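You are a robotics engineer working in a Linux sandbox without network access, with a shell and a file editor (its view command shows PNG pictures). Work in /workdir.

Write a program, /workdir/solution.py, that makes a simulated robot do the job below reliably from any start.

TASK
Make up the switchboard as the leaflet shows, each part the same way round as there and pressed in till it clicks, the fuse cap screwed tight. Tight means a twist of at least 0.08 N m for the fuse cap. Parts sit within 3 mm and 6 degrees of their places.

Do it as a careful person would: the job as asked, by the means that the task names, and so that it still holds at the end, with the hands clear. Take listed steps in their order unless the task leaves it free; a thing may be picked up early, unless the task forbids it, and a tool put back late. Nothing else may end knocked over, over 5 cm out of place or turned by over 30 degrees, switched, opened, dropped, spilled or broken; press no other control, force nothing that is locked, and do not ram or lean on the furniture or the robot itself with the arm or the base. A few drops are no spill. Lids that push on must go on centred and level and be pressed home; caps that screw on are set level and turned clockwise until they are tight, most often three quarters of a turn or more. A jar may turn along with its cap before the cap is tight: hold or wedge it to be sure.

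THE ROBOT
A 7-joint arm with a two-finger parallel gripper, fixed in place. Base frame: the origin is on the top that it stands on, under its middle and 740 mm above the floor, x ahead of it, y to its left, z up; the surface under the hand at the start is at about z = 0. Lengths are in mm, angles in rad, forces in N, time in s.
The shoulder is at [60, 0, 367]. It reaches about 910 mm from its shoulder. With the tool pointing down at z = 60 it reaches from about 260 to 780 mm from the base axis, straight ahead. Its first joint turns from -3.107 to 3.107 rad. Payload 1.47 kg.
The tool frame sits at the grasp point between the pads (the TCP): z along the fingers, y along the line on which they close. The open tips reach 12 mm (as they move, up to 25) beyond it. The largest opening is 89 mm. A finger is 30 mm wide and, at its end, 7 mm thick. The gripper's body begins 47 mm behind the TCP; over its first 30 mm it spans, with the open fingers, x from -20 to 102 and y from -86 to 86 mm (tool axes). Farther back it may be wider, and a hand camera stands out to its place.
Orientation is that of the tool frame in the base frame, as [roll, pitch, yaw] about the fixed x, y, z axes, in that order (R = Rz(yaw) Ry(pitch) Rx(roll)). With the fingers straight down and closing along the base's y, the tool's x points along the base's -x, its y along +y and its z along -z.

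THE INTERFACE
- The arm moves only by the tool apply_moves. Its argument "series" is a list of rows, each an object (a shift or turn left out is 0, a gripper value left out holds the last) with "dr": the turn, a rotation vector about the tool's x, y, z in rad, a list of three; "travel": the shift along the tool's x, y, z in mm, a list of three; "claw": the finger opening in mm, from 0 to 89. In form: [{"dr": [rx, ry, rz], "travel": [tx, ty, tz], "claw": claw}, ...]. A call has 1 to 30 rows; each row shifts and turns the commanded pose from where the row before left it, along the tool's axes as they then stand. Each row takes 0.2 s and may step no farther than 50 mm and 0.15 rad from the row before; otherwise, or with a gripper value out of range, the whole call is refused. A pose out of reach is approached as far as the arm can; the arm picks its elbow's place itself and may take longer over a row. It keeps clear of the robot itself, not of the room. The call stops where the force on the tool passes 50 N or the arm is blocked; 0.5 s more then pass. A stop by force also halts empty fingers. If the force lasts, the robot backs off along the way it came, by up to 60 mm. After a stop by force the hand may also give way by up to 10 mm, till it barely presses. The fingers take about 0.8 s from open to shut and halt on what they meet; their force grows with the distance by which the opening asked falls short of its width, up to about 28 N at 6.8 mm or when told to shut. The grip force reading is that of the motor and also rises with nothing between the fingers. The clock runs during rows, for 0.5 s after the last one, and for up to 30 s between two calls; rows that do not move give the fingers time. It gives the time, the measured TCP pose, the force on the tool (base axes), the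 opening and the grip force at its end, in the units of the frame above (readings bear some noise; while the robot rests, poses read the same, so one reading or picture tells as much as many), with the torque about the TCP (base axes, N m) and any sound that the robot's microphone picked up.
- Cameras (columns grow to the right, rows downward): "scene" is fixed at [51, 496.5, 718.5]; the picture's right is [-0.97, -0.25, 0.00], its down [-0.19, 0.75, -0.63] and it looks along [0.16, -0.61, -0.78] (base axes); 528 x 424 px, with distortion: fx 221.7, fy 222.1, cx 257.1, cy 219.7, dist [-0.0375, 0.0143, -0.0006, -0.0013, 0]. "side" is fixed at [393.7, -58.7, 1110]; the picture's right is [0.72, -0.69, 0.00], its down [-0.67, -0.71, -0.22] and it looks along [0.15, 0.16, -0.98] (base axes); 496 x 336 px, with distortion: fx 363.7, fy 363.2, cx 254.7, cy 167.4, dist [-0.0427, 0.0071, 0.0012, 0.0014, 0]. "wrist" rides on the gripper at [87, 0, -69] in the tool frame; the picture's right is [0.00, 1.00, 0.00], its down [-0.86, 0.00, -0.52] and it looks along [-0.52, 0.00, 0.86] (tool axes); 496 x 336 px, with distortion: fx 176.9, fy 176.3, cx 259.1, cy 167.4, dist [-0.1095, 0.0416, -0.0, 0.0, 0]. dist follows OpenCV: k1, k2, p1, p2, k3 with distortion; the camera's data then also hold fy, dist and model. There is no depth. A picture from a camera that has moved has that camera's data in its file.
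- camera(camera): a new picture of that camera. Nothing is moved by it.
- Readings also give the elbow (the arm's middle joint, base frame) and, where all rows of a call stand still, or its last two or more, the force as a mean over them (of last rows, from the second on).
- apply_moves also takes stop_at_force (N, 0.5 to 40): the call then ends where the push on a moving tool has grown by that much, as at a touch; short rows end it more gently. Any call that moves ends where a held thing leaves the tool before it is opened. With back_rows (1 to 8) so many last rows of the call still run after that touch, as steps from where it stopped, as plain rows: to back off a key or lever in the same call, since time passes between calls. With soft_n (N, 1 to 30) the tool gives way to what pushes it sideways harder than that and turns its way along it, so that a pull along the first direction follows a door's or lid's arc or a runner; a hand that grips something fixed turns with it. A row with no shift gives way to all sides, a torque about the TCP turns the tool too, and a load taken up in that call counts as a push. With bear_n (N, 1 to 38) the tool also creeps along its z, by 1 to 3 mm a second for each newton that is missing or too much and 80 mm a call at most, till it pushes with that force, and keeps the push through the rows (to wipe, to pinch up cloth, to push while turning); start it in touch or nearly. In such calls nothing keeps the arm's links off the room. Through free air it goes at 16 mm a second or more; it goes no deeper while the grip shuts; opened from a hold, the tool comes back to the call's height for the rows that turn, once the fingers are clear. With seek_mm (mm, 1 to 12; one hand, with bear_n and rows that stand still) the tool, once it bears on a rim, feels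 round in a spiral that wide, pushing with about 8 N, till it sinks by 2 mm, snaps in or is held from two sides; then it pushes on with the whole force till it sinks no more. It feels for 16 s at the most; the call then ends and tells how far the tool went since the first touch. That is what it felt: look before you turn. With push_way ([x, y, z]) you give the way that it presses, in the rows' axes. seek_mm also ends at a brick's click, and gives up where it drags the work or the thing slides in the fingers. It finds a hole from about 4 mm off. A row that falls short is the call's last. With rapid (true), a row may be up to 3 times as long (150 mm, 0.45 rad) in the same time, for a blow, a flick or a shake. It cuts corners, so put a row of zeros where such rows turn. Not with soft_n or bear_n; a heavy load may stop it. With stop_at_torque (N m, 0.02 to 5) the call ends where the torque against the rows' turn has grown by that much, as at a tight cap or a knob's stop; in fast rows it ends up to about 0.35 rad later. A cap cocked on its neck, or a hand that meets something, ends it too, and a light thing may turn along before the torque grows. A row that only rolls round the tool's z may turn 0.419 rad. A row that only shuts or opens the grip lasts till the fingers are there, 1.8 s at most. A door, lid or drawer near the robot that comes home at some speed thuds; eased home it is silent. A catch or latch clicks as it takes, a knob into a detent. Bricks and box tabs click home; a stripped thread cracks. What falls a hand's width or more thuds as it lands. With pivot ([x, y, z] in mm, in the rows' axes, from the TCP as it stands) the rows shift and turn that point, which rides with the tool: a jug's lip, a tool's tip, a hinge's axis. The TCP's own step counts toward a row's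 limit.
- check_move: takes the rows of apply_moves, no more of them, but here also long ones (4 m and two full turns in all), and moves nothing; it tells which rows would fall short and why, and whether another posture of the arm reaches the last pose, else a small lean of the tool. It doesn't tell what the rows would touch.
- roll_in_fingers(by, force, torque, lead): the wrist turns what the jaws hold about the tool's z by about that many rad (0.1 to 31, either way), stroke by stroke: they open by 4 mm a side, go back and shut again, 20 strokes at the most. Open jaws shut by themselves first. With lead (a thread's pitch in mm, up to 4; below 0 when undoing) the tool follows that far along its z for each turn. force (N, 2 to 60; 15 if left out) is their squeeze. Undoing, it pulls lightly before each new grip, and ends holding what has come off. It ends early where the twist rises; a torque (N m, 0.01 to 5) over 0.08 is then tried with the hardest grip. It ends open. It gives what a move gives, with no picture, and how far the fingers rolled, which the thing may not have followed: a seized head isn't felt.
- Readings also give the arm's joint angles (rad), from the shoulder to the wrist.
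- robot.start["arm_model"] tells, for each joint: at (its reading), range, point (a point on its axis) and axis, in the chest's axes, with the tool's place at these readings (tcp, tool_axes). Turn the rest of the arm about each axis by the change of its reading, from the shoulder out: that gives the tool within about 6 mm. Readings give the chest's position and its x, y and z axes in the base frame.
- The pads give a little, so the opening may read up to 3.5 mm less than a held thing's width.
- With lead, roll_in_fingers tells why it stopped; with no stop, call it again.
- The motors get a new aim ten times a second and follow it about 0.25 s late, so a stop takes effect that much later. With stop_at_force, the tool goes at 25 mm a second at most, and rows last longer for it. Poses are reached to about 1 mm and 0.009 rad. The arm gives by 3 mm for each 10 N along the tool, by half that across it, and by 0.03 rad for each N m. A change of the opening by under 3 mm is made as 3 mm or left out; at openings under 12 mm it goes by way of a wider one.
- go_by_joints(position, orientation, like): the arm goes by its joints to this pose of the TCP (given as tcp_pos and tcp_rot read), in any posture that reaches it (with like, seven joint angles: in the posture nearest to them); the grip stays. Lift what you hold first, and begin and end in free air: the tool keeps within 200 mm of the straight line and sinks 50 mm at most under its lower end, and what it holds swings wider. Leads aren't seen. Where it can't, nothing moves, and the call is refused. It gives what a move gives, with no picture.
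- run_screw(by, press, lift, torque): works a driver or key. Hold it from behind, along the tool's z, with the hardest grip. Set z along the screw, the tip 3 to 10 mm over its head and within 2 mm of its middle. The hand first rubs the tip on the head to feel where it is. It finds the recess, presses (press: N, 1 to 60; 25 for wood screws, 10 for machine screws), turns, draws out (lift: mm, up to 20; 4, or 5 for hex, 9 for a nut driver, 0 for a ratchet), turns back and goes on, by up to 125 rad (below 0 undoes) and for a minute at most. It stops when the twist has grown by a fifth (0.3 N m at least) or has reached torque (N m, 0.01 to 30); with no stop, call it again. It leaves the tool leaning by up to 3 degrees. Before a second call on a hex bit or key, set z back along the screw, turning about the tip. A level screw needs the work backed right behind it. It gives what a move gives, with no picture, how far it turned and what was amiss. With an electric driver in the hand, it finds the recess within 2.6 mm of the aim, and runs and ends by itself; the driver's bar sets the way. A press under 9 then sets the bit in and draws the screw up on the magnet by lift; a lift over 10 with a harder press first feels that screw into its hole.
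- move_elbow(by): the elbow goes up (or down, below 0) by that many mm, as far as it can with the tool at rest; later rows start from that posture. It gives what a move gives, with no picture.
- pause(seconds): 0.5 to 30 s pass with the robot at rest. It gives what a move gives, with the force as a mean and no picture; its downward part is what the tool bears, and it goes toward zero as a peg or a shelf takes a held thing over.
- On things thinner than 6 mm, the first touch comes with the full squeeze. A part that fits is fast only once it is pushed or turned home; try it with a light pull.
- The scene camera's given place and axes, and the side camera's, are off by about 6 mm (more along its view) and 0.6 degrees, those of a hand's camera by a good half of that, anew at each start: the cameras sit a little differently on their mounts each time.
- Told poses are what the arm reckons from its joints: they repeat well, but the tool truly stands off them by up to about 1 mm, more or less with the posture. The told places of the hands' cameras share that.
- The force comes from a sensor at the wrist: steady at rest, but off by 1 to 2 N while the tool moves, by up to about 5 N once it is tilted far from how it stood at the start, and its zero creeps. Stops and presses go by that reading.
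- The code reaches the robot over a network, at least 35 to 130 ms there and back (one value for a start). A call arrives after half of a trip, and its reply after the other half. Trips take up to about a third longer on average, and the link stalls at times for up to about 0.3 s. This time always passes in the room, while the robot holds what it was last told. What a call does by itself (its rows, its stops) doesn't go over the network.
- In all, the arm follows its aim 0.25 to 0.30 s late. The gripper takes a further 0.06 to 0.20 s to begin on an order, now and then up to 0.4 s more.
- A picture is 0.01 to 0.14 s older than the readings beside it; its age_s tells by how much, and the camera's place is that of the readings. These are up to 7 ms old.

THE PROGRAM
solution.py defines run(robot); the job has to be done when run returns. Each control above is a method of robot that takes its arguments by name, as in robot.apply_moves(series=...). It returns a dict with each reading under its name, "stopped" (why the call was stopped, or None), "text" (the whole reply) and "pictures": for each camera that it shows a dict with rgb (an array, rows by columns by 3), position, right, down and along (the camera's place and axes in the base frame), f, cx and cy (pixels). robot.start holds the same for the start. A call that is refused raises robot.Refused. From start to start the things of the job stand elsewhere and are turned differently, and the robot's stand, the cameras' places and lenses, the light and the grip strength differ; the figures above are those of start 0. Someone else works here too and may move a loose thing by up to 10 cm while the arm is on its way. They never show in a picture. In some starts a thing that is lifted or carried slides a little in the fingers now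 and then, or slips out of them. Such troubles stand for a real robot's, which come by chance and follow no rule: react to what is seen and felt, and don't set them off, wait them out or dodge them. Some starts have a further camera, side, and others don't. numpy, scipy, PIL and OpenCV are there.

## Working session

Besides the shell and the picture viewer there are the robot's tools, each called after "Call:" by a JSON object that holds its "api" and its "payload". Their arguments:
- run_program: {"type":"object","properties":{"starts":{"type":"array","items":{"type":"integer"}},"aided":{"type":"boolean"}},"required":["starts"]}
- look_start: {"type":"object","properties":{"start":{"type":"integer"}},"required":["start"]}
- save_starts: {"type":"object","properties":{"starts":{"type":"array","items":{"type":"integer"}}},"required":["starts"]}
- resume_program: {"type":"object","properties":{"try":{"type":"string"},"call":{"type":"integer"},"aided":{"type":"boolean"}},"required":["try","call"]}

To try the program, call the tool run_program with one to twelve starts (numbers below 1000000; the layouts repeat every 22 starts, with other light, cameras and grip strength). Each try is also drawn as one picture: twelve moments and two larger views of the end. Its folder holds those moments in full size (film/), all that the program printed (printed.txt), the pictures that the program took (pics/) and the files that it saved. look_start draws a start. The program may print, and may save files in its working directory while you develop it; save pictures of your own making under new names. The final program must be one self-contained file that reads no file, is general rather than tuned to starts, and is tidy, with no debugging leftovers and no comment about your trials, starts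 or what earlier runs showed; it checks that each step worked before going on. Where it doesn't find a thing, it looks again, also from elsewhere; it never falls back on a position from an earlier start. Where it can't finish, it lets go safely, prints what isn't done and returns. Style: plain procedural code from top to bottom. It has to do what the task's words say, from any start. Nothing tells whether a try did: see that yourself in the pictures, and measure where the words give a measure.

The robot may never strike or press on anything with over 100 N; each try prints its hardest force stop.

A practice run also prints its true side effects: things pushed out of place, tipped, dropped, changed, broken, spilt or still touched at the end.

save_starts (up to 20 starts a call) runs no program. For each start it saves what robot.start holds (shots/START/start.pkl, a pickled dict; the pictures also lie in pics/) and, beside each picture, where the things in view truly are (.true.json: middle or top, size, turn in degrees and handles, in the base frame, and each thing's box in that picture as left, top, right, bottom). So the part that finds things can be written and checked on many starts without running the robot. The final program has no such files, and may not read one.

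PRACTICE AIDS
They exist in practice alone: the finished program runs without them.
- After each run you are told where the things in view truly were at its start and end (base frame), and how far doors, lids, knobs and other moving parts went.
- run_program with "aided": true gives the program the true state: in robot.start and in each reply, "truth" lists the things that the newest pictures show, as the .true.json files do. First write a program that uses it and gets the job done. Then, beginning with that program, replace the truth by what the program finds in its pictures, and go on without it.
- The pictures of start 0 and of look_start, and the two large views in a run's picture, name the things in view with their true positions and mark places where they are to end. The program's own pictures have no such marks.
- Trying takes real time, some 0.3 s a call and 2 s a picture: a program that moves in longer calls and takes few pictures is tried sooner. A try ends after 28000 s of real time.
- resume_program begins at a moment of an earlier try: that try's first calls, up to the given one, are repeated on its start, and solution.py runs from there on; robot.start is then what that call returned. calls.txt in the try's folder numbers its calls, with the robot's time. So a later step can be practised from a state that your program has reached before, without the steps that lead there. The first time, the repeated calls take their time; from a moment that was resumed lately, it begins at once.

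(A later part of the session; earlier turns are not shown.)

View /workdir/v/a.png

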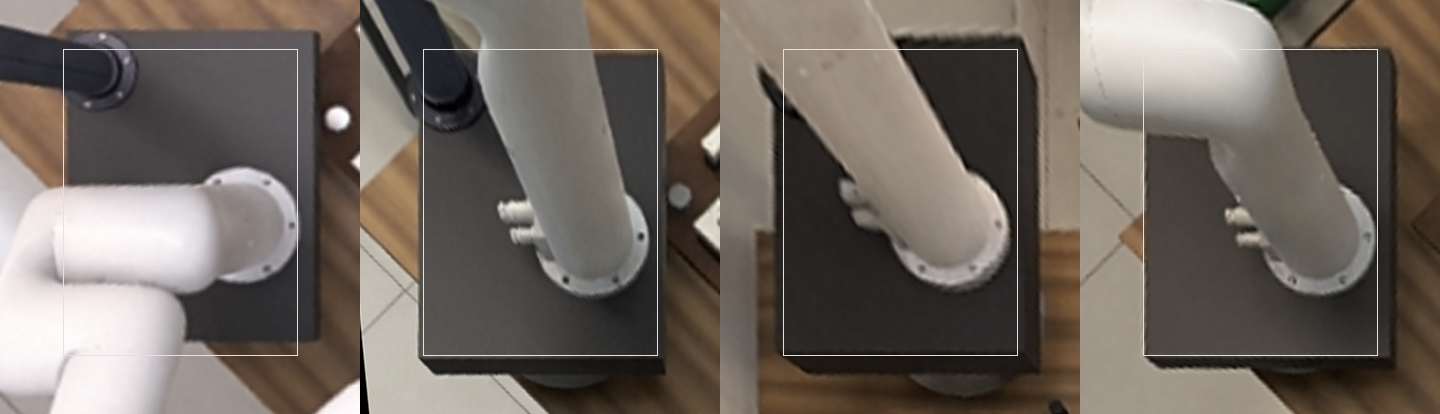

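```bash
cd /workdir && ls && cat runs/013_start14/printed.txt | head -250
```

```text
base.py
meas.py
pics
runs
shots
solution.py
start0
tl.py
up.py
v
jump 0.0 [ 0.   -0.45 -0.    2.46  0.    1.13  0.  ] [0.0, -0.445, 0.0, 2.461, 0.0, 1.124, 0.002] [ 0.1 -0.  -0.1] 3.6 None
at [-254.9   92.4   44.7] F [-0.1  0.6 -0.1] o 61.9 
grip [-254.8   92.4   44.9] F [ 0.8 -0.4  0.1] o 49.9 
lifted [-255.3   92.9  129.7] F [-0.1 -0.  -1. ] o 49.9 
over [ -0.4 -33.7  86.9] F [ 0.1  0.2 -1.1] o 49.9 
touch [  0.  -34.   78.8] F [-0.1  0.1  0.7] o 49.9 11: the force on the tool chan
open [  0.2 -34.   78.7] F [0.1 0.3 0.3] o 62.4 
thumb touch [ 0.1  1.1 90.6] F [-0.1  0.1  0.9] o 0.0 15: the force on the tool chan
   66.1/2    66.0/5    66.0/7    65.9/12    65.8/13    65.8/16    65.8/18    65.7/21    65.6/23    64.7/26 SNAP
pressed [ 1.1  0.9 89.2] F [-8.8 -4.8 25.8] o 0.0  heard: snap
at [-270.9    4.9   58.2] F [-0.   0.4  0. ] o 60.0 
grip [-270.7    5.    58.3] F [0.2 0.5 0.1] o 44.9 
lifted [-271.6    4.4  129.4] F [ 0.   0.  -0.5] o 44.9 
probe [-80.6  34.5 109.7] F [-0.4  0.4  0.3] o 44.9 6: the force on the tool chang
seek 6s [-0.75, 0.51, 2.64] [-82.9  34.7 103.1] F [0.2 1.1 0.3] o 44.9 2: it sank and bears again, or the tool went since the first touch: [-1.3, 1.0, -0.6]
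 1.1/-0,0,3  -0.1/-0,0,3 
open [-82.8  34.8  99.3] F [ 0.4  0.1 -0.6] o 52.1 
thumb touch [-82.   34.3 112.4] F [-0.4  0.4  0.1] o 0.0 7: the force on the tool chang
   87.8/2    86.9/3    85.4/3    84.9/4    84.4/6    84.2/6    83.6/9    83.2/10    82.8/13    82.3/15    82.0/16    78.0/9 SNAP
pressed [-80.9  34.8 102.5] F [-1.5  0.5  9.3] o 0.0  heard: snap
at [164.8   4.6  57.2] F [ 0.1  0.6 -0.1] o 59.5 
grip [164.9   4.4  57.2] F [ 0.1  0.4 -0.2] o 44.9 
lifted [165.4   5.  129.7] F [ 0.2  0.2 -0.7] o 44.9 
probe [-58.7  35.  108.8] F [-0.1  0.1 -0.3] o 44.9 6: the force on the tool chang
spiral 8 9s [-59.1  34.1 105.7] F [1.2 0.4 0.2] o 44.9 
 3.0/1,1,0  0.8/-0,0,2  0.4/-0,0,2 
open [-59.3  34.5  98.6] F [ 0.3  0.4 -0.3] o 52.1 
thumb touch [-58.2  33.9 114.3] F [-0.1  0.2 -0.2] o 0.0 7: the force on the tool chang
   89.2/1    88.5/1    87.5/2    87.0/4    86.1/5    85.6/6    85.1/8    84.1/8    83.6/10    83.3/11    83.0/13    80.3/10 
pressed [-57.5  34.2 104.8] F [-1.9 -1.6 10. ] o 0.0 
at [-324.1    4.6   57.7] F [-0.1  1.1 -0.3] o 60.0 
grip [-324.     4.8   57.9] F [-0.   0.7  0. ] o 44.9 
lifted [-324.3    4.7  129.4] F [ 0.1  0.4 -0.6] o 44.9 
probe [-36.5  34.8 109.1] F [ 0.4  0.5 -0.1] o 44.9 7: the force on the tool chang
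spiral 6 7s [-36.2  34.1 107.2] F [ 0.1  0.7 -0.5] o 44.9 
 4.9/0,0,0  3.0/-1,-0,4  -0.7/-0,-0,3 
open [-36.2  34.4  98.2] F [0.1 0.6 0.2] o 52.1 
thumb touch [-34.8  33.9 114. ] F [ 0.4  0.6 -0.3] o 0.0 8: the force on the tool chang
   89.0/1    88.4/2    87.6/2    86.6/3    85.8/3    85.1/5    85.0/5    84.7/7    83.9/10    83.5/12    82.8/11    82.7/14 
pressed [-33.7  35.8 107.2] F [-1.6  0.4 13.7] o 0.0 
at [-165.3    5.    58. ] F [ 0.2  0.2 -0.4] o 60.0 
grip [-164.5    5.1   58. ] F [-0.1  0.5 -0.6] o 45.1 
lifted [-165.3    5.2  129.8] F [-0.1  0.2 -0.7] o 45.1 
probe [-12.7  35.  110.5] F [ 0.1  0.  -0.8] o 45.1 4: the force on the tool chang
seek 6s [-0.63, -0.38, 2.8] [-10.8  34.4 103. ] F [0.5 0.1 0. ] o 45.1 2: it sank and bears again, or the tool went since the first touch: [0.7, -1.8, -7.7]
 1.6/-1,-1,4  1.3/-2,-1,6  1.2/-2,-2,8  0.9/-2,-3,10  0.7/-3,-2,12  0.5/-2,-2,13 
open [-10.6  34.  100.6] F [-0.2  0.2 -0.5] o 52.1 
thumb touch [-10.8  34.7 113.6] F [ 0.1  0.4 -0.4] o 0.0 10: the force on the tool chan
   88.2/-1    87.9/2    86.8/3    86.2/3    85.1/5    84.9/7    84.6/8    83.8/10    83.8/11    83.3/14    83.2/15    82.8/18 
pressed [-10.6  35.  107.3] F [-4.9 -3.5 17.5] o 0.0 
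at [218.    5.9  58.3] F [ 0.1 -0.1 -0.4] o 60.0 
grip [218.    5.7  58.1] F [ 0.1  0.  -0.4] o 44.9 
lifted [218.5   4.9 130.1] F [ 0.2  0.2 -0.4] o 44.9 
probe [ 12.3  35.7 110.3] F [-0.1 -0.   0.3] o 44.9 6: the force on the tool chang
spiral 7 8s [ 11.7  34.7 105.5] F [-0.6  0.1 -0.4] o 44.9 
 3.7/-1,-0,3  1.5/-1,-1,4  1.3/-1,-1,6  1.2/-2,-2,8  1.0/-3,-1,10  1.1/-2,-1,11  1.0/-3,-1,13  0.3/-3,-2,15 
open [ 12.3  34.4 100.5] F [-0.6  0.1 -0.2] o 52.1 
thumb touch [ 12.2  34.6 112.1] F [-0.1  0.2 -0.1] o 0.0 10: the force on the tool chan
   86.9/-0    86.8/2    86.0/3    85.5/5    85.3/7    84.7/7    84.3/10    84.1/12    83.9/12    83.2/14    82.7/17    82.6/18 
pressed [ 11.9  34.4 107.1] F [-5.8 -4.1 18.2] o 0.0 
at [-247.5  -72.5   58.3] F [-0.3 -0.  -0.2] o 59.5 
grip [-247.3  -73.    58.4] F [-0.2  0.5  0.2] o 44.9 
lifted [-247.3  -73.2  129.7] F [-0.7  0.1 -0.6] o 44.9 
probe [ 71.3  33.3 110.3] F [-0.3  0.1 -0.3] o 44.9 6: the force on the tool chang
seek 6s [-0.61, 0.87, 1.64] [70.5 33.7 90.9] F [-0.4  0.3  0. ] o 44.9 2: it sank and bears again, or the tool went since the first touch: [-0.5, 0.7, -19.2]

open [70.5 33.7 90.9] F [-0.3  0.3 -0.4] o 52.1 
thumb touch [ 70.8  34.1 101.4] F [-0.2  0.4  0.7] o 19.9 14: the force on the tool chan
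   76.2/2    76.1/4    76.1/6    75.9/10    75.9/12    75.8/14    75.9/15    75.8/17    75.0/18 SNAP
pressed [ 71.5  34.  100.2] F [-6.6 -3.5 17.8] o 21.1  heard: snap
at [-170.2  -72.4   58.1] F [-0.6  0.4 -0.2] o 60.0 
grip [-170.7  -72.8   58.1] F [-0.2  0.2  0.1] o 44.9 
lifted [-169.9  -73.1  129.7] F [-0.7  0.3 -0.5] o 44.9 
probe [-70.8 -34.3 109.4] F [ 0.1  0.5 -0.2] o 44.9 6: the force on the tool chang
spiral 2 2s [-71.2 -33.9 107.6] F [ 2.3  0.4 -0.3] o 44.9 
 4.9/2,0,0  1.4/1,0,-1  0.6/0,0,-1 
open [-71.4 -34.  100.5] F [-0.6  0.1 -0.5] o 52.1 
thumb touch [-69.8 -33.7 100.9] F [-0.4  0.1 -0.3] o 0.0 17: the force on the tool chan
   76.3/2    76.2/5    76.2/8    76.0/11    76.0/14    74.8/15 SNAP
pressed [-69.6 -33.6  99.3] F [-3.5 -1.8 15.3] o 0.0  heard: snap
   truth cartridge fuse [ -0.2 150.4  28. ] 0.0 0 [12.0, 44.0]
   truth neutral bar [-99.2 122.1  21. ] 170.0 0 [12.0, 30.0]
   truth earth bar [ 42.9 114.3  21. ] 0.0 0 [12.0, 30.0]
   truth grey grid [-0.2  0.5 59. ] 0.0 0 [52.0, 65.0]
   truth indicator lamp [-82.3  34.4  61. ] -1.0 0 [44.0, 78.0]
   truth fuse holder [-58.2  34.4  62. ] 0.0 1 [44.0, 81.0]
   truth light switch [-10.9  35.2  67. ] 0.0 6 [46.0, 87.0]
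   truth light switch [-34.9  35.2  67. ] 0.0 6 [47.0, 87.0]
   truth light switch [12.5 34.4 67. ] 0.0 5 [46.0, 87.0]
   truth bell push [271.3   4.7  30. ] 0.0 0 [12.0, 48.0]
   truth fan regulator [70.5 34.4 63. ] 0.0 0 [43.0, 83.0]
   truth socket module [-71.  -33.4  59. ] 0.0 0 [43.0, 75.0]
   truth socket module [ 216.8 -111.9   28. ] 59.0 0 [12.0, 44.0]
   truth charger module [  52.1 -148.    16. ] 217.0 0 [0.0, 32.0]
   truth power switch [-218.     4.7   30. ] 0.0 0 [12.0, 48.0]
   truth power switch [347.7  -0.9  30. ] 135.0 0 [12.0, 48.0]
at [215.4 126.7  51.5] F [-0.1 -0.4 -0.4] o 36.0 
grip [215.4 126.9  52.6] F [-0.4 -0.3 -0.3] o 21.1 
up [214.8 126.6 124.4] F [-0.5 -0.4 -1.3] o 21.1 
touch [-40.2  -1.7 108.4] F [-0.6 -1.5  0.4] o 21.1 3: the force on the tool chang
open [-40.2  -1.7 108.6] F [-0.5 -0.5  0.7] o 27.6 
thumb touch [  0.7   1.1 107.9] F [-0.1 -0.   0.3] o 0.0 8: the force on the tool chang
   83.4/2    83.3/5    83.2/7    83.1/9    83.1/13    83.0/15    82.9/18    82.8/20    82.7/22    82.6/25    82.6/27    82.5/29 
pressed [  1.4   1.1 107. ] F [-9.3 -6.6 29. ] o 0.0 
at [ -0.3 149.2  58.6] F [-0.1  0.1 -0.3] o 19.9 
grip [ -0.4 150.3  59.4] F [-0.2 -0.5 -0.5] o 6.5 
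lifted [  0.5 149.1 129.8] F [ 0.1 -0.3 -0.3] o 6.5 
probe [-59.2  34.2 120.9] F [-0.1 -0.2  0.5] o 6.5 
 10.3/-0,-0,-0  6.3/-0,-0,0  3.8/-0,-0,-0  0.6/0,-0,-0 
open [-59.4  34.2 109. ] F [ 0.  -0.3 -0.1] o 16.1 
   truth cartridge fuse [-57.5  35.2  73. ] -1.0 1 [57.0, 89.0]
   truth fuse holder [-58.2  34.4  62. ] 0.0 1 [44.0, 81.0]
thumb touch [-59.1  34.  113.5] F [ 0.1 -0.5  0.2] o 0.0 10: the force on the tool chan
   88.9/3    88.8/5    88.6/7    88.5/9    88.3/10    88.1/13    87.8/15 
pressed [-57.9  34.7 112.3] F [-3.5 -3.2 15.4] o 0.0 
   truth cartridge fuse [-57.5  35.2  72. ] 0.0 1 [56.0, 88.0]
   truth fuse holder [-58.2  34.4  61. ] 0.0 1 [43.0, 80.0]
at [-319.4  -73.2   41.7] F [-0.3 -0.3 -0.5] o 41.5 
grip [-319.4  -73.2   41.6] F [-0.4 -0.6 -0.3] o 30.0 
lifted [-319.6  -72.9   87.8] F [-0.6 -0.4 -0.4] o 30.0 
probe [ 70.5  33.4 114.4] F [-0.8 -0.4 -0.3] o 29.5 3: the force on the tool chang
spiral 29 32s [ 68.7  34.1 110.3] F [-0.9 -2.5  4.4] o 29.5 
 7.6/-3,-4,10  7.6/-2,-4,13  7.1/-4,-6,18 SNAP 6.5/-4,-5,23 
open [ 69.3  34.4 109.2] F [-0.3 -0.7 -0.1] o 38.4 
at [ 308.7 -139.4   31.8] F [-0.6 -2.5 -0.6] o 34.1 
grip [ 308.7 -138.4   32. ] F [-0.2 -0.9  0.2] o 18.7 
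lifted [ 309.6 -139.2  129.9] F [-0.2 -0.4 -0.5] o 18.7 
cap touch 32.0 [-58.5  33.7 110.9] F [ 0.  -0.6 -0.2] o 18.7 15: the force on the tool chan
bear 4 [-58.6  33.8 110.9] F [ 0.9 -1.9  4.5] o 18.7 
time: 619.1
tcp_pos: [480.9, -59.6, 109.3]
tcp_rot: [-3.136, 0.002, -1.724]
force: [-0.9, -0.7, -0.4]
mean force: [-1.05, -0.73, -0.26]
torque: [0.11, -0.14, 0.0]
opening: 28.8
finger_force: 0.1
joint angles: [1.915, -0.586, -2.112, 2.356, -0.888, 0.654, 2.215]
elbow: [164.9, -158.9, 596.0]
chest position: [0.2, -0.1, 367.1]
chest axes: [[1.0, 0.0, 0.0], [0.0, 1.0, 0.0], [0.0, 0.0, 1.0]]
fingers rolled: 11.24
strokes: 8
stopped: the twist at the wrist rose to the torque asked for
open [-57.9  33.9 109.3] F [-0.4 -1.1 -0.3] o 28.8 
   truth neutral bar [-97.8 122.1  21. ] 170.0 0 [12.0, 30.0]
   truth earth bar [ 44.3 114.3  21. ] 0.0 0 [12.0, 30.0]
   truth grey grid [ 1.2  0.5 59. ] 0.0 0 [52.0, 65.0]
   truth indicator lamp [-81.6  33.7  61. ] 0.0 1 [44.0, 78.0]
   truth fuse holder [-57.5  33.7  62. ] 0.0 0 [44.0, 80.0]
   truth light switch [-10.1  34.4  67. ] 0.0 6 [47.0, 87.0]
   truth light switch [-34.2  34.4  67. ] 0.0 4 [47.0, 87.0]
   truth light switch [13.2 35.2 67. ] 0.0 6 [47.0, 87.0]
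   truth bell push [272.    5.5  30. ] 0.0 0 [12.0, 48.0]
   truth fan regulator [71.9 34.4 63. ] 0.0 0 [43.0, 83.0]
   truth socket module [-68.8 -34.1  60. ] 1.0 0 [44.0, 76.0]
   truth socket module [ 219.  -111.2   28. ] 59.0 0 [12.0, 44.0]
   truth charger module [  52.1 -148.    16. ] 217.0 0 [0.0, 32.0]
   truth power switch [-216.6    6.2   30. ] 0.0 0 [12.0, 48.0]
   truth power switch [ 3.498e+02 -2.000e-01  3.000e+01] 135.0 0 [12.0, 48.0]
   truth gold face plate [-1.7  1.9 76. ] 1.0 4 [65.0, 87.0]
```

```bash
cd /workdir && cat base.py && echo ------- && cat tl.py && echo ------- && cat meas.py
```

```text
import numpy as np, cv2, pickle, time
from scipy.spatial.transform import Rotation as Rot
def rz(a):
    return Rot.from_rotvec([0,0,a]).as_matrix()
def pose(r):
    return np.array(r['tcp_pos'],float), Rot.from_euler('xyz',r['tcp_rot']).as_matrix()
def down(yaw):
    return rz(yaw)@np.diag([1.,-1,-1])
def rows_to(p,R,p1,R1,step=45,turn=0.14,claw=None):
    rv=Rot.from_matrix(R.T@R1).as_rotvec()
    n=int(max(1,np.ceil(np.linalg.norm(p1-p)/step),np.ceil(np.linalg.norm(rv)/turn)))
    rows=[];Rk=R;d=Rot.from_rotvec(rv/n).as_matrix()
    for k in range(n):
        row={'dr':list(rv/n),'travel':list(Rk.T@(p1-p)/n)}
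        if claw is not None: row['claw']=claw
        rows.append(row);Rk=Rk@d
    return rows
S={}
def go(robot,p1,R1,**kw):
    p,R=pose(S['r'])
    rows=rows_to(p,R,np.array(p1,float),R1,**kw)
    for k in range(0,len(rows),30):
        S['r']=robot.apply_moves(series=rows[k:k+30])
    p,R=pose(S['r'])
    print('go err',(p-p1).round(1),Rot.from_matrix(R1.T@R).as_rotvec().round(3),S['r']['stopped'],S['r']['joint angles'],list(S['r'].get('pictures',{})))
    return S['r']
def rv2m(v):
    return cv2.Rodrigues(np.asarray(v,float))[0]
def m2rv(M):
    return Rot.from_matrix(M).as_rotvec()
ARM={}
def init_arm(start):
    m=start['arm_model']; C=np.array(start['chest axes']).T; c=np.array(start['chest position'])
    ARM.update(at=np.array(m['at']),rng=np.array(m['range']),pt=np.array(m['point'])@C.T+c,ax=np.array(m['axis'])@C.T,tcp=C@m['tcp']+c,R=C@np.array(m['tool_axes']).T)
    ARM['ax']/=np.linalg.norm(ARM['ax'],axis=1)[:,None]
    ARM['R']=Rot.from_matrix(ARM['R']).as_matrix()
def fk(q):
    R=np.eye(3);t=np.zeros(3);pts=[];axs=[]
    for i in range(7):
        pts.append(R@ARM['pt'][i]+t);axs.append(R@ARM['ax'][i])
        Q=rv2m(ARM['ax'][i]*(q[i]-ARM['at'][i]))
        t=t+R@(ARM['pt'][i]-Q@ARM['pt'][i]);R=R@Q
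    return R@ARM['tcp']+t,R@ARM['R'],np.array(pts),np.array(axs)
def ik(p,R,q0,it=60):
    q=np.array(q0,float)
    for k in range(it):
        t,M,pts,axs=fk(q)
        e=np.r_[(p-t)/300,m2rv(R@M.T)]
        J=np.vstack([np.cross(axs,t-pts).T/300,axs.T])
        Ji=J.T@np.linalg.inv(J@J.T+1e-3*np.eye(6))
        n=np.zeros(7); n[2]=-0.3*q[2]
        dq=Ji@e+(np.eye(7)-Ji@J)@n*(k<it-15)
        q=np.clip(q+dq*min(1,0.4/max(1e-9,abs(dq).max())),ARM['rng'][:,0]+.02,ARM['rng'][:,1]-.02)
    t,M,_,_=fk(q)
    return q,np.linalg.norm(p-t)+100*np.linalg.norm(m2rv(R@M.T))
def posture(p,R):
    az=np.arctan2(p[1],p[0]-60); best=None
    for q5,q6 in((0,1.2),(1.5,1.2),(-1.5,1.2)):
      for q7 in(0,-2,2):
        q,e=ik(p,R,[az,0,0,1.2,q5,q6,q7])
        c=e*10+abs(q[2])+0.3*abs(q[4])+0.1*abs(q[6])
        if best is None or c<best[0]: best=(c,q,e)
      if best[2]<0.5: break
    return best[1],best[2]
def jump(robot,p,R):
    p=np.array(p,float);q,e=posture(p,R)
    try:
        S['r']=robot.go_by_joints(position=list(p),orientation=list(Rot.from_matrix(R).as_euler('xyz')),like=list(q))
    except robot.Refused as x:
        print('refused',x,q.round(2),e); return
    pp,RR=pose(S['r'])
    print('jump',round(e,1),q.round(2),S['r']['joint angles'],(pp-p).round(1),S['r']['time'],S['r']['stopped'])
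def act(robot,rows,**kw):
    S['r']=r=robot.apply_moves(series=rows,**kw); return r
def say(tag,r=None):
    r=r or S['r']
    extra=[l[:70] for l in r['text'].split('\n') if l.startswith(('heard','the tool went','out of','rolled','the fingers'))]
    p=KK.T@(np.array(r['tcp_pos'])-OO)
    print(tag,p.round(1),'F',(KK.T@r['force']).round(1),'o',r['opening'],(r['stopped'] or '')[15:45],*extra)
def mv(robot,p1,R1,n=1,**kw):
    p,R=pose(S['r']); claw=kw.pop('claw',None); step=kw.pop('step',45)
    rows=rows_to(p,R,np.array(p1,float),R1,claw=claw,step=step)
    for k in range(0,len(rows),30): act(robot,rows[k:k+30],**kw)
    for k in range(n-1):
        p,R=pose(S['r']); act(robot,rows_to(p,R,np.array(p1,float),R1))
def err(p1,R1):
    p,R=pose(S['r']); return (p-p1).round(1),(1000*m2rv(R@R1.T)).round()
KK=rz(np.radians(-45)); OO=np.array([501,-120.5,0])+KK@[.6,-5.1,0]
def kp(x,y,z): return OO+KK@[x,y,z]
def kd(yaw): return KK@down(yaw)
def tip(w): return 25.2-55+np.sqrt(55**2-((w-17)/2)**2)
PICS=[]
def shot(robot):
    r=robot.camera(camera='wrist'); PICS.append((r['pictures']['wrist'],S['r']['tcp_pos'],S['r']['tcp_rot'])); pickle.dump(PICS,open('pics.pkl','wb')); S['truth']=r.get('truth')
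def tr(name):
    for t in S['truth']:
        if name in t['name']: print('   truth',t['name'],(KK.T@(t['centre']-OO)).round(1),t['yaw']+45,t['tilt'],t['foot_top_z'])
def pick(robot,x,y,ztip,yaw,w,wopen,H=130):
    R=kd(yaw)
    mv(robot,kp(x,y,H),R,claw=wopen); mv(robot,kp(x,y,ztip+tip(w)+30),R); mv(robot,kp(x,y,ztip+tip(w)),R,n=2,step=15); say('at')
    act(robot,[{'claw':0},{},{},{}]); say('grip')
    p,R1=pose(S['r']); 
    mv(robot,kp(x,y,H),R); act(robot,[{}]*3); say('lifted')
    return p-kp(x,y,0)
def lower(robot,x,y,z,yaw,d,H=130,dist=14,f=4):
    R=kd(yaw)
    mv(robot,kp(x,y,H),R); mv(robot,kp(x,y,z),R,n=2); say('over'); shot(robot)
    act(robot,[{'travel':[0,0,1]}]*dist,stop_at_force=f); say('touch')
def press(robot,f):
    act(robot,[{}]*10,bear_n=f); say('bear %d'%f)
def up(robot,w,H=130):
    act(robot,[{'claw':w},{},{},{}]); say('open'); p,R=pose(S['r']); mv(robot,[p[0],p[1],H],R)

def thumb(robot,x,y,ztop,yaw,w=0,fmax=36):
    p,R=pose(S['r']); mv(robot,kp(x,y,ztop+25+12),kd(yaw),claw=w); act(robot,[{}]*3)
    act(robot,[{'travel':[0,0,1]}]*20,stop_at_force=3); say('thumb touch')
    for k in range(12):
        r=act(robot,[{'travel':[0,0,1.2]},{}]); 
        print('   %.1f/%.0f'%(r['tcp_pos'][2]-tip(w),r['force'][2]),'SNAP' if 'heard' in r['text'] else '',end='')
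        if 'heard' in r['text'] or r['force'][2]>fmax: break
    print(); say('pressed'); act(robot,[{'travel':[0,0,-25]}]*2)
def enter(robot,x,y,zrim,R,mode):
    # zrim: TCP height when the part meets the rim
    mv(robot,kp(x,y,zrim+20),R); mv(robot,kp(x,y,zrim+2),R,n=2)
    act(robot,[{'travel':[0,0,1]}]*7,stop_at_force=3); say('probe')
    t=S['r']['time']
    if S['r']['tcp_pos'][2]>zrim-2.5:
        if mode=='seek':
            act(robot,[{}]*2,bear_n=4,seek_mm=3); say('seek %.0fs %s'%(S['r']['time']-t,S['r'].get('mean force')))
        else:
            last=np.zeros(3)
            for k in range(1,30):
                a=np.sqrt(k)*3.0; v=.42*np.sqrt(k)*np.array([np.cos(a),np.sin(a),0])
                act(robot,[{'travel':list(v-last)},{}],bear_n=3); last=v
                if S['r']['tcp_pos'][2]<zrim-2.5: break
            say('spiral %d %.0fs'%(k,S['r']['time']-t))
def push(robot,zend,fmax=20):
    for k in range(14):
        z=S['r']['tcp_pos'][2]
        if z<zend+.7: break
        F=pose(S['r'])[1].T@S['r']['force']
        r=act(robot,[{'travel':[.12*F[0],.12*F[1],min(z-zend,3)]},{},{}]); F=KK.T@r['mean force']
        print(' %.1f/%.0f,%.0f,%.0f'%(r['tcp_pos'][2]-zend,*F),'SNAP' if 'heard' in r['text'] else '',end='')
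        if F[2]>fmax: break
    print()
-------
import json,glob,pickle,numpy as np,cv2
def proj(c,P):
    P=np.asarray(P,float)-np.asarray(c['position'])
    z=P@np.asarray(c['along']); x=P@np.asarray(c['right'])/z; y=P@np.asarray(c['down'])/z
    k1,k2,p1,p2,k3=c['dist']; r2=x*x+y*y
    d=1+k1*r2+k2*r2*r2+k3*r2**3
    u=x*d+2*p1*x*y+p2*(r2+2*x*x); v=y*d+p1*(r2+2*y*y)+2*p2*x*y
    u=np.where(z>1,u*c['f']+c['cx'],-1e4); v=np.where(z>1,v*c['fy']+c['cy'],-1e4)
    return np.stack([u,v],-1)
def truth(i):
    d={}
    for f in glob.glob(f'/workdir/shots/{i}/pics/*.true.json'):
        for t in json.load(open(f))['things']:
            d[(t['name'],tuple(t['centre']))]=t
    return list(d.values())
def frame(i):
    g=[t for t in truth(i) if t['name']=='grey grid'][0]
    a=np.radians(g['yaw']); R=np.array([[np.cos(a),-np.sin(a),0],[np.sin(a),np.cos(a),0],[0,0,1]])
    o=np.array([*g['centre'][:2],0])-R@np.array([-255,122,0])
    return o,R
def ortho(c,o,R,z,xr,yr,s):
    xs=np.arange(xr[0],xr[1],1/s); ys=np.arange(yr[1],yr[0],-1/s)
    X,Y=np.meshgrid(xs,ys); P=np.stack([X,Y,0*X+z],-1)@R.T+o
    uv=proj(c,P).astype(np.float32)
    return cv2.remap(c['rgb'],uv[...,0],uv[...,1],cv2.INTER_CUBIC)
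-------
import numpy as np,cv2,pickle
from scipy.optimize import least_squares
from scipy.ndimage import map_coordinates
from tl import *
def rv2m(v): return cv2.Rodrigues(np.asarray(v,float))[0]
def fix(c,h):
    R=np.array([c['right'],c['down'],c['along']]).T
    d=dict(c); d['position']=c['position']+R@h[:3]; R=R@rv2m(h[3:6]/100)
    d['right'],d['down'],d['along']=R.T; return d
def rect(x0,x1,y0,y1,z,m=3):
    return [((x0+m,y0,z),(x1-m,y0,z)),((x1,y0+m,z),(x1,y1-m,z)),((x1-m,y1,z),(x0+m,y1,z)),((x0,y1-m,z),(x0,y0+m,z))]
def samp(segs,n=12):
    s=np.array(segs,float); t=np.linspace(0,1,n)[None,:,None]
    P=s[:,:1]*(1-t)+s[:,1:]*t; T=(s[:,1]-s[:,0]); T/=np.linalg.norm(T,axis=1)[:,None]
    return P.reshape(-1,3),np.repeat(T,n,0)
def search(c,P,T,w,pol=0):
    u=proj(c,P); t=proj(c,P+T*.5)-u; t/=np.linalg.norm(t,axis=1)[:,None]+1e-9; n=np.c_[t[:,1],-t[:,0]]
    s=np.arange(-w-1,w+1.01,.25)
    q=u[:,None]+n[:,None]*s[None,:,None]
    g=c.setdefault('g',c['rgb'].astype(np.float32))
    pr=sum(cv2.remap(g,(q[...,0]+k*t[:,:1]).astype(np.float32),(q[...,1]+k*t[:,1:]).astype(np.float32),cv2.INTER_CUBIC) for k in(-1.5,0,1.5))/3
    d=pr[:,4:]-pr[:,:-4]; s2=s[2:-2]
    m=np.linalg.norm(d,axis=2) if pol==0 else pol*d.sum(2)/1.7
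    k=np.clip((m*np.exp(-(s2/w)**2*.7)).argmax(1),1,len(s2)-2); i=np.arange(len(k))
    for _ in range(3): k=np.clip(k+(m[i,k+1]>m[i,k])*1-(m[i,k-1]>m[i,k])*1,1,len(s2)-2)
    a,b,e=m[i,k-1],m[i,k],m[i,k+1]; off=s2[k]+.25*np.clip(.5*(a-e)/(a-2*b+e-1e-9),-1,1)
    fing=(u[:,1]>195)&(abs(u[:,0]-259)>60)|(u[:,1]>290)
    ok=(b>10)&(u[:,0]>5)&(u[:,0]<490)&(u[:,1]>5)&~fing
    return u+n*off[:,None],n,ok
def fit(cams,model,x0,h,free_h=False,ws=(6,4,3,2,1.5,1.5),pol=0,o=None,K=None,n=12):
    x=np.r_[x0,h] if free_h else np.array(x0,float); nx=len(x0)
    def pts(x):
        P,T=samp(model(x[:nx]),n); return P@K.T+o,T@K.T
    for w in ws:
        hh=x[nx:] if free_h else h
        P,T=pts(x); obs=[search(fix(c,hh),P,T,w,pol) for c in cams]
        def res(x):
            P,_=pts(x); hh=x[nx:] if free_h else h
            return np.concatenate([((proj(fix(c,hh),P)-u)*nn).sum(1)[ok] for c,(u,nn,ok) in zip(cams,obs)]+[(x[:nx]-x0)*.02])
        r=least_squares(res,x,loss='cauchy',f_scale=w/5); x=r.x
    return x,np.median(abs(r.fun))
```

```bash
cd /workdir && cat > v/m.py <<'E'
import sys,pickle,cv2,numpy as np
def sheet(ims,cols,path,s=1):
    ims=[cv2.resize(i,None,fx=s,fy=s,interpolation=cv2.INTER_CUBIC) for i in ims]
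    h=max(i.shape[0] for i in ims); w=max(i.shape[1] for i in ims)
    rows=(len(ims)+cols-1)//cols
    o=np.zeros((rows*h,cols*w,3),np.uint8)
    for k,i in enumerate(ims):
        i=i.copy(); cv2.putText(i,str(k),(4,14),0,.5,(255,255,0),1)
        o[k//cols*h:k//cols*h+i.shape[0],k%cols*w:k%cols*w+i.shape[1]]=i
    cv2.imwrite(path,o[...,::-1])
E
python -c "
import sys; sys.path.insert(0,'v')
from m import *
P=pickle.load(open('runs/013_start14/pics.pkl','rb')); print(len(P))
sheet([p[0]['rgb'][60:300,130:390] for p in P[-12:]],4,'v/a.png',1.8)
"; ls runs/013_start14 runs/013_start14/film; cat solution.py | tail -50
```

```text
18
runs/013_start14:
calls.txt
film
film.png
pics
pics.pkl
printed.txt
solution.py

runs/013_start14/film:
00_0s.png
01_23s.png
02_58s.png
03_82s.png
04_104s.png
05_149s.png
06_184s.png
07_262s.png
08_323s.png
09_398s.png
10_545s.png
11_622s.png
    if S['r']['tcp_pos'][2]>zrim-2.5:
        if mode=='seek':
            act(robot,[{}]*2,bear_n=4,seek_mm=3); say('seek %.0fs %s'%(S['r']['time']-t,S['r'].get('mean force')))
        else:
            last=np.zeros(3)
            for k in range(1,30):
                a=np.sqrt(k)*3.0; v=.42*np.sqrt(k)*np.array([np.cos(a),np.sin(a),0])
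                act(robot,[{'travel':list(v-last)},{}],bear_n=3); last=v
                if S['r']['tcp_pos'][2]<zrim-2.5: break
            say('spiral %d %.0fs'%(k,S['r']['time']-t))
def push(robot,zend,fmax=20):
    for k in range(14):
        z=S['r']['tcp_pos'][2]
        if z<zend+.7: break
        F=pose(S['r'])[1].T@S['r']['force']
        r=act(robot,[{'travel':[.12*F[0],.12*F[1],min(z-zend,3)]},{},{}]); F=KK.T@r['mean force']
        print(' %.1f/%.0f,%.0f,%.0f'%(r['tcp_pos'][2]-zend,*F),'SNAP' if 'heard' in r['text'] else '',end='')
        if F[2]>fmax: break
    print()
def run(robot):
    S['r']=robot.start; init_arm(robot.start); P=np.pi/2
    jump(robot,[400,0,330],down(0))
    g=pick(robot,-255,127-34,22,P,50,62)
    lower(robot,0,-34,22+tip(50)+42,P,g,dist=20)
    up(robot,62); thumb(robot,0,0,66,0)
    for (x,y,tx,ty,dx,dy,mode,top) in [(-271,5,-82.25,34,1.2,0,'seek',77),(165,5,-58.75,34,0,1.2,'own',79),(-324,5,-35.25,34,-1.2,0,'own',79),(-165,5,-11.75,34,-1,1,'seek',79),(218,5,11.75,34,1,1,'own',79),(-247,-73,70.5,34,1,-1,'seek',75),(-170,-73,-70.5,-34,-1,-1,'own',75)]:
        g=pick(robot,x,y,34.5,0,45,60)
        enter(robot,tx+dx,ty+dy,g[2]+53,kd(0),mode); push(robot,g[2]+31+11)
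        up(robot,52); thumb(robot,tx,ty,top+3,P,w=20 if tx==70.5 else 0); mv(robot,kp(tx,ty,135),kd(0))
    shot(robot); tr('')
    R=kd(0)@rv2m([0,-0.1,0]); R=rv2m(KK@[0,-.12,0])@kd(0); z=27.5+tip(21.5)
    d=-40
    mv(robot,kp(255+d,127,120),R,claw=36); mv(robot,kp(255+d,127,z+15),R); mv(robot,kp(255+d,127,z),R,n=2); say('at')
    act(robot,[{'claw':0},{},{},{}]); say('grip'); mv(robot,kp(255+d,127,125),R); act(robot,[{}]*3); say('up'); shot(robot); tr('plate')
    mv(robot,kp(d,0,125),R); mv(robot,kp(d,0,z+55),R,n=2); shot(robot); tr('plate')
    act(robot,[{'travel':list(R.T@[0,0,-1])}]*15,stop_at_force=3); say('touch'); shot(robot); tr('plate')
    up(robot,28); shot(robot); tr('plate'); thumb(robot,0,0,75,0); shot(robot); tr('plate')
    g=pick(robot,0.2,150,34,0,6,20)
    mv(robot,kp(-58.75,34,150),kd(0))
    enter(robot,-58.75,34,g[2]-12+79,kd(0),'own'); shot(robot); push(robot,g[2]-12+79-18,8)
    up(robot,16,H=150); shot(robot); tr('fuse')
    thumb(robot,-58.75,34,85,0,fmax=15); shot(robot); tr('fuse')
    g=pick(robot,-319.7,-72.6,16,0,28,42); shot(robot)
    enter(robot,70.5,34,g[2]-12+83,kd(0),'own'); shot(robot); push(robot,g[2]-12+73,22)
    up(robot,38,H=150); shot(robot); tr('knob')
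    g=pick(robot,309,-139.2,7,0,19,34); mv(robot,kp(309,-139,150),kd(0)); mv(robot,kp(-58,34,150),kd(0)); shot(robot)
    mv(robot,kp(-58.75,34,g[2]+92),kd(0),n=2); act(robot,[{'travel':[0,0,1]}]*20,stop_at_force=3); say('cap touch %.1f'%g[2]); shot(robot)
    press(robot,4); shot(robot)
    S['r']=robot.roll_in_fingers(by=12,force=20,torque=0.12,lead=1.0); print(S['r']['text']); shot(robot)
    up(robot,30,H=160); shot(robot); tr('')
```

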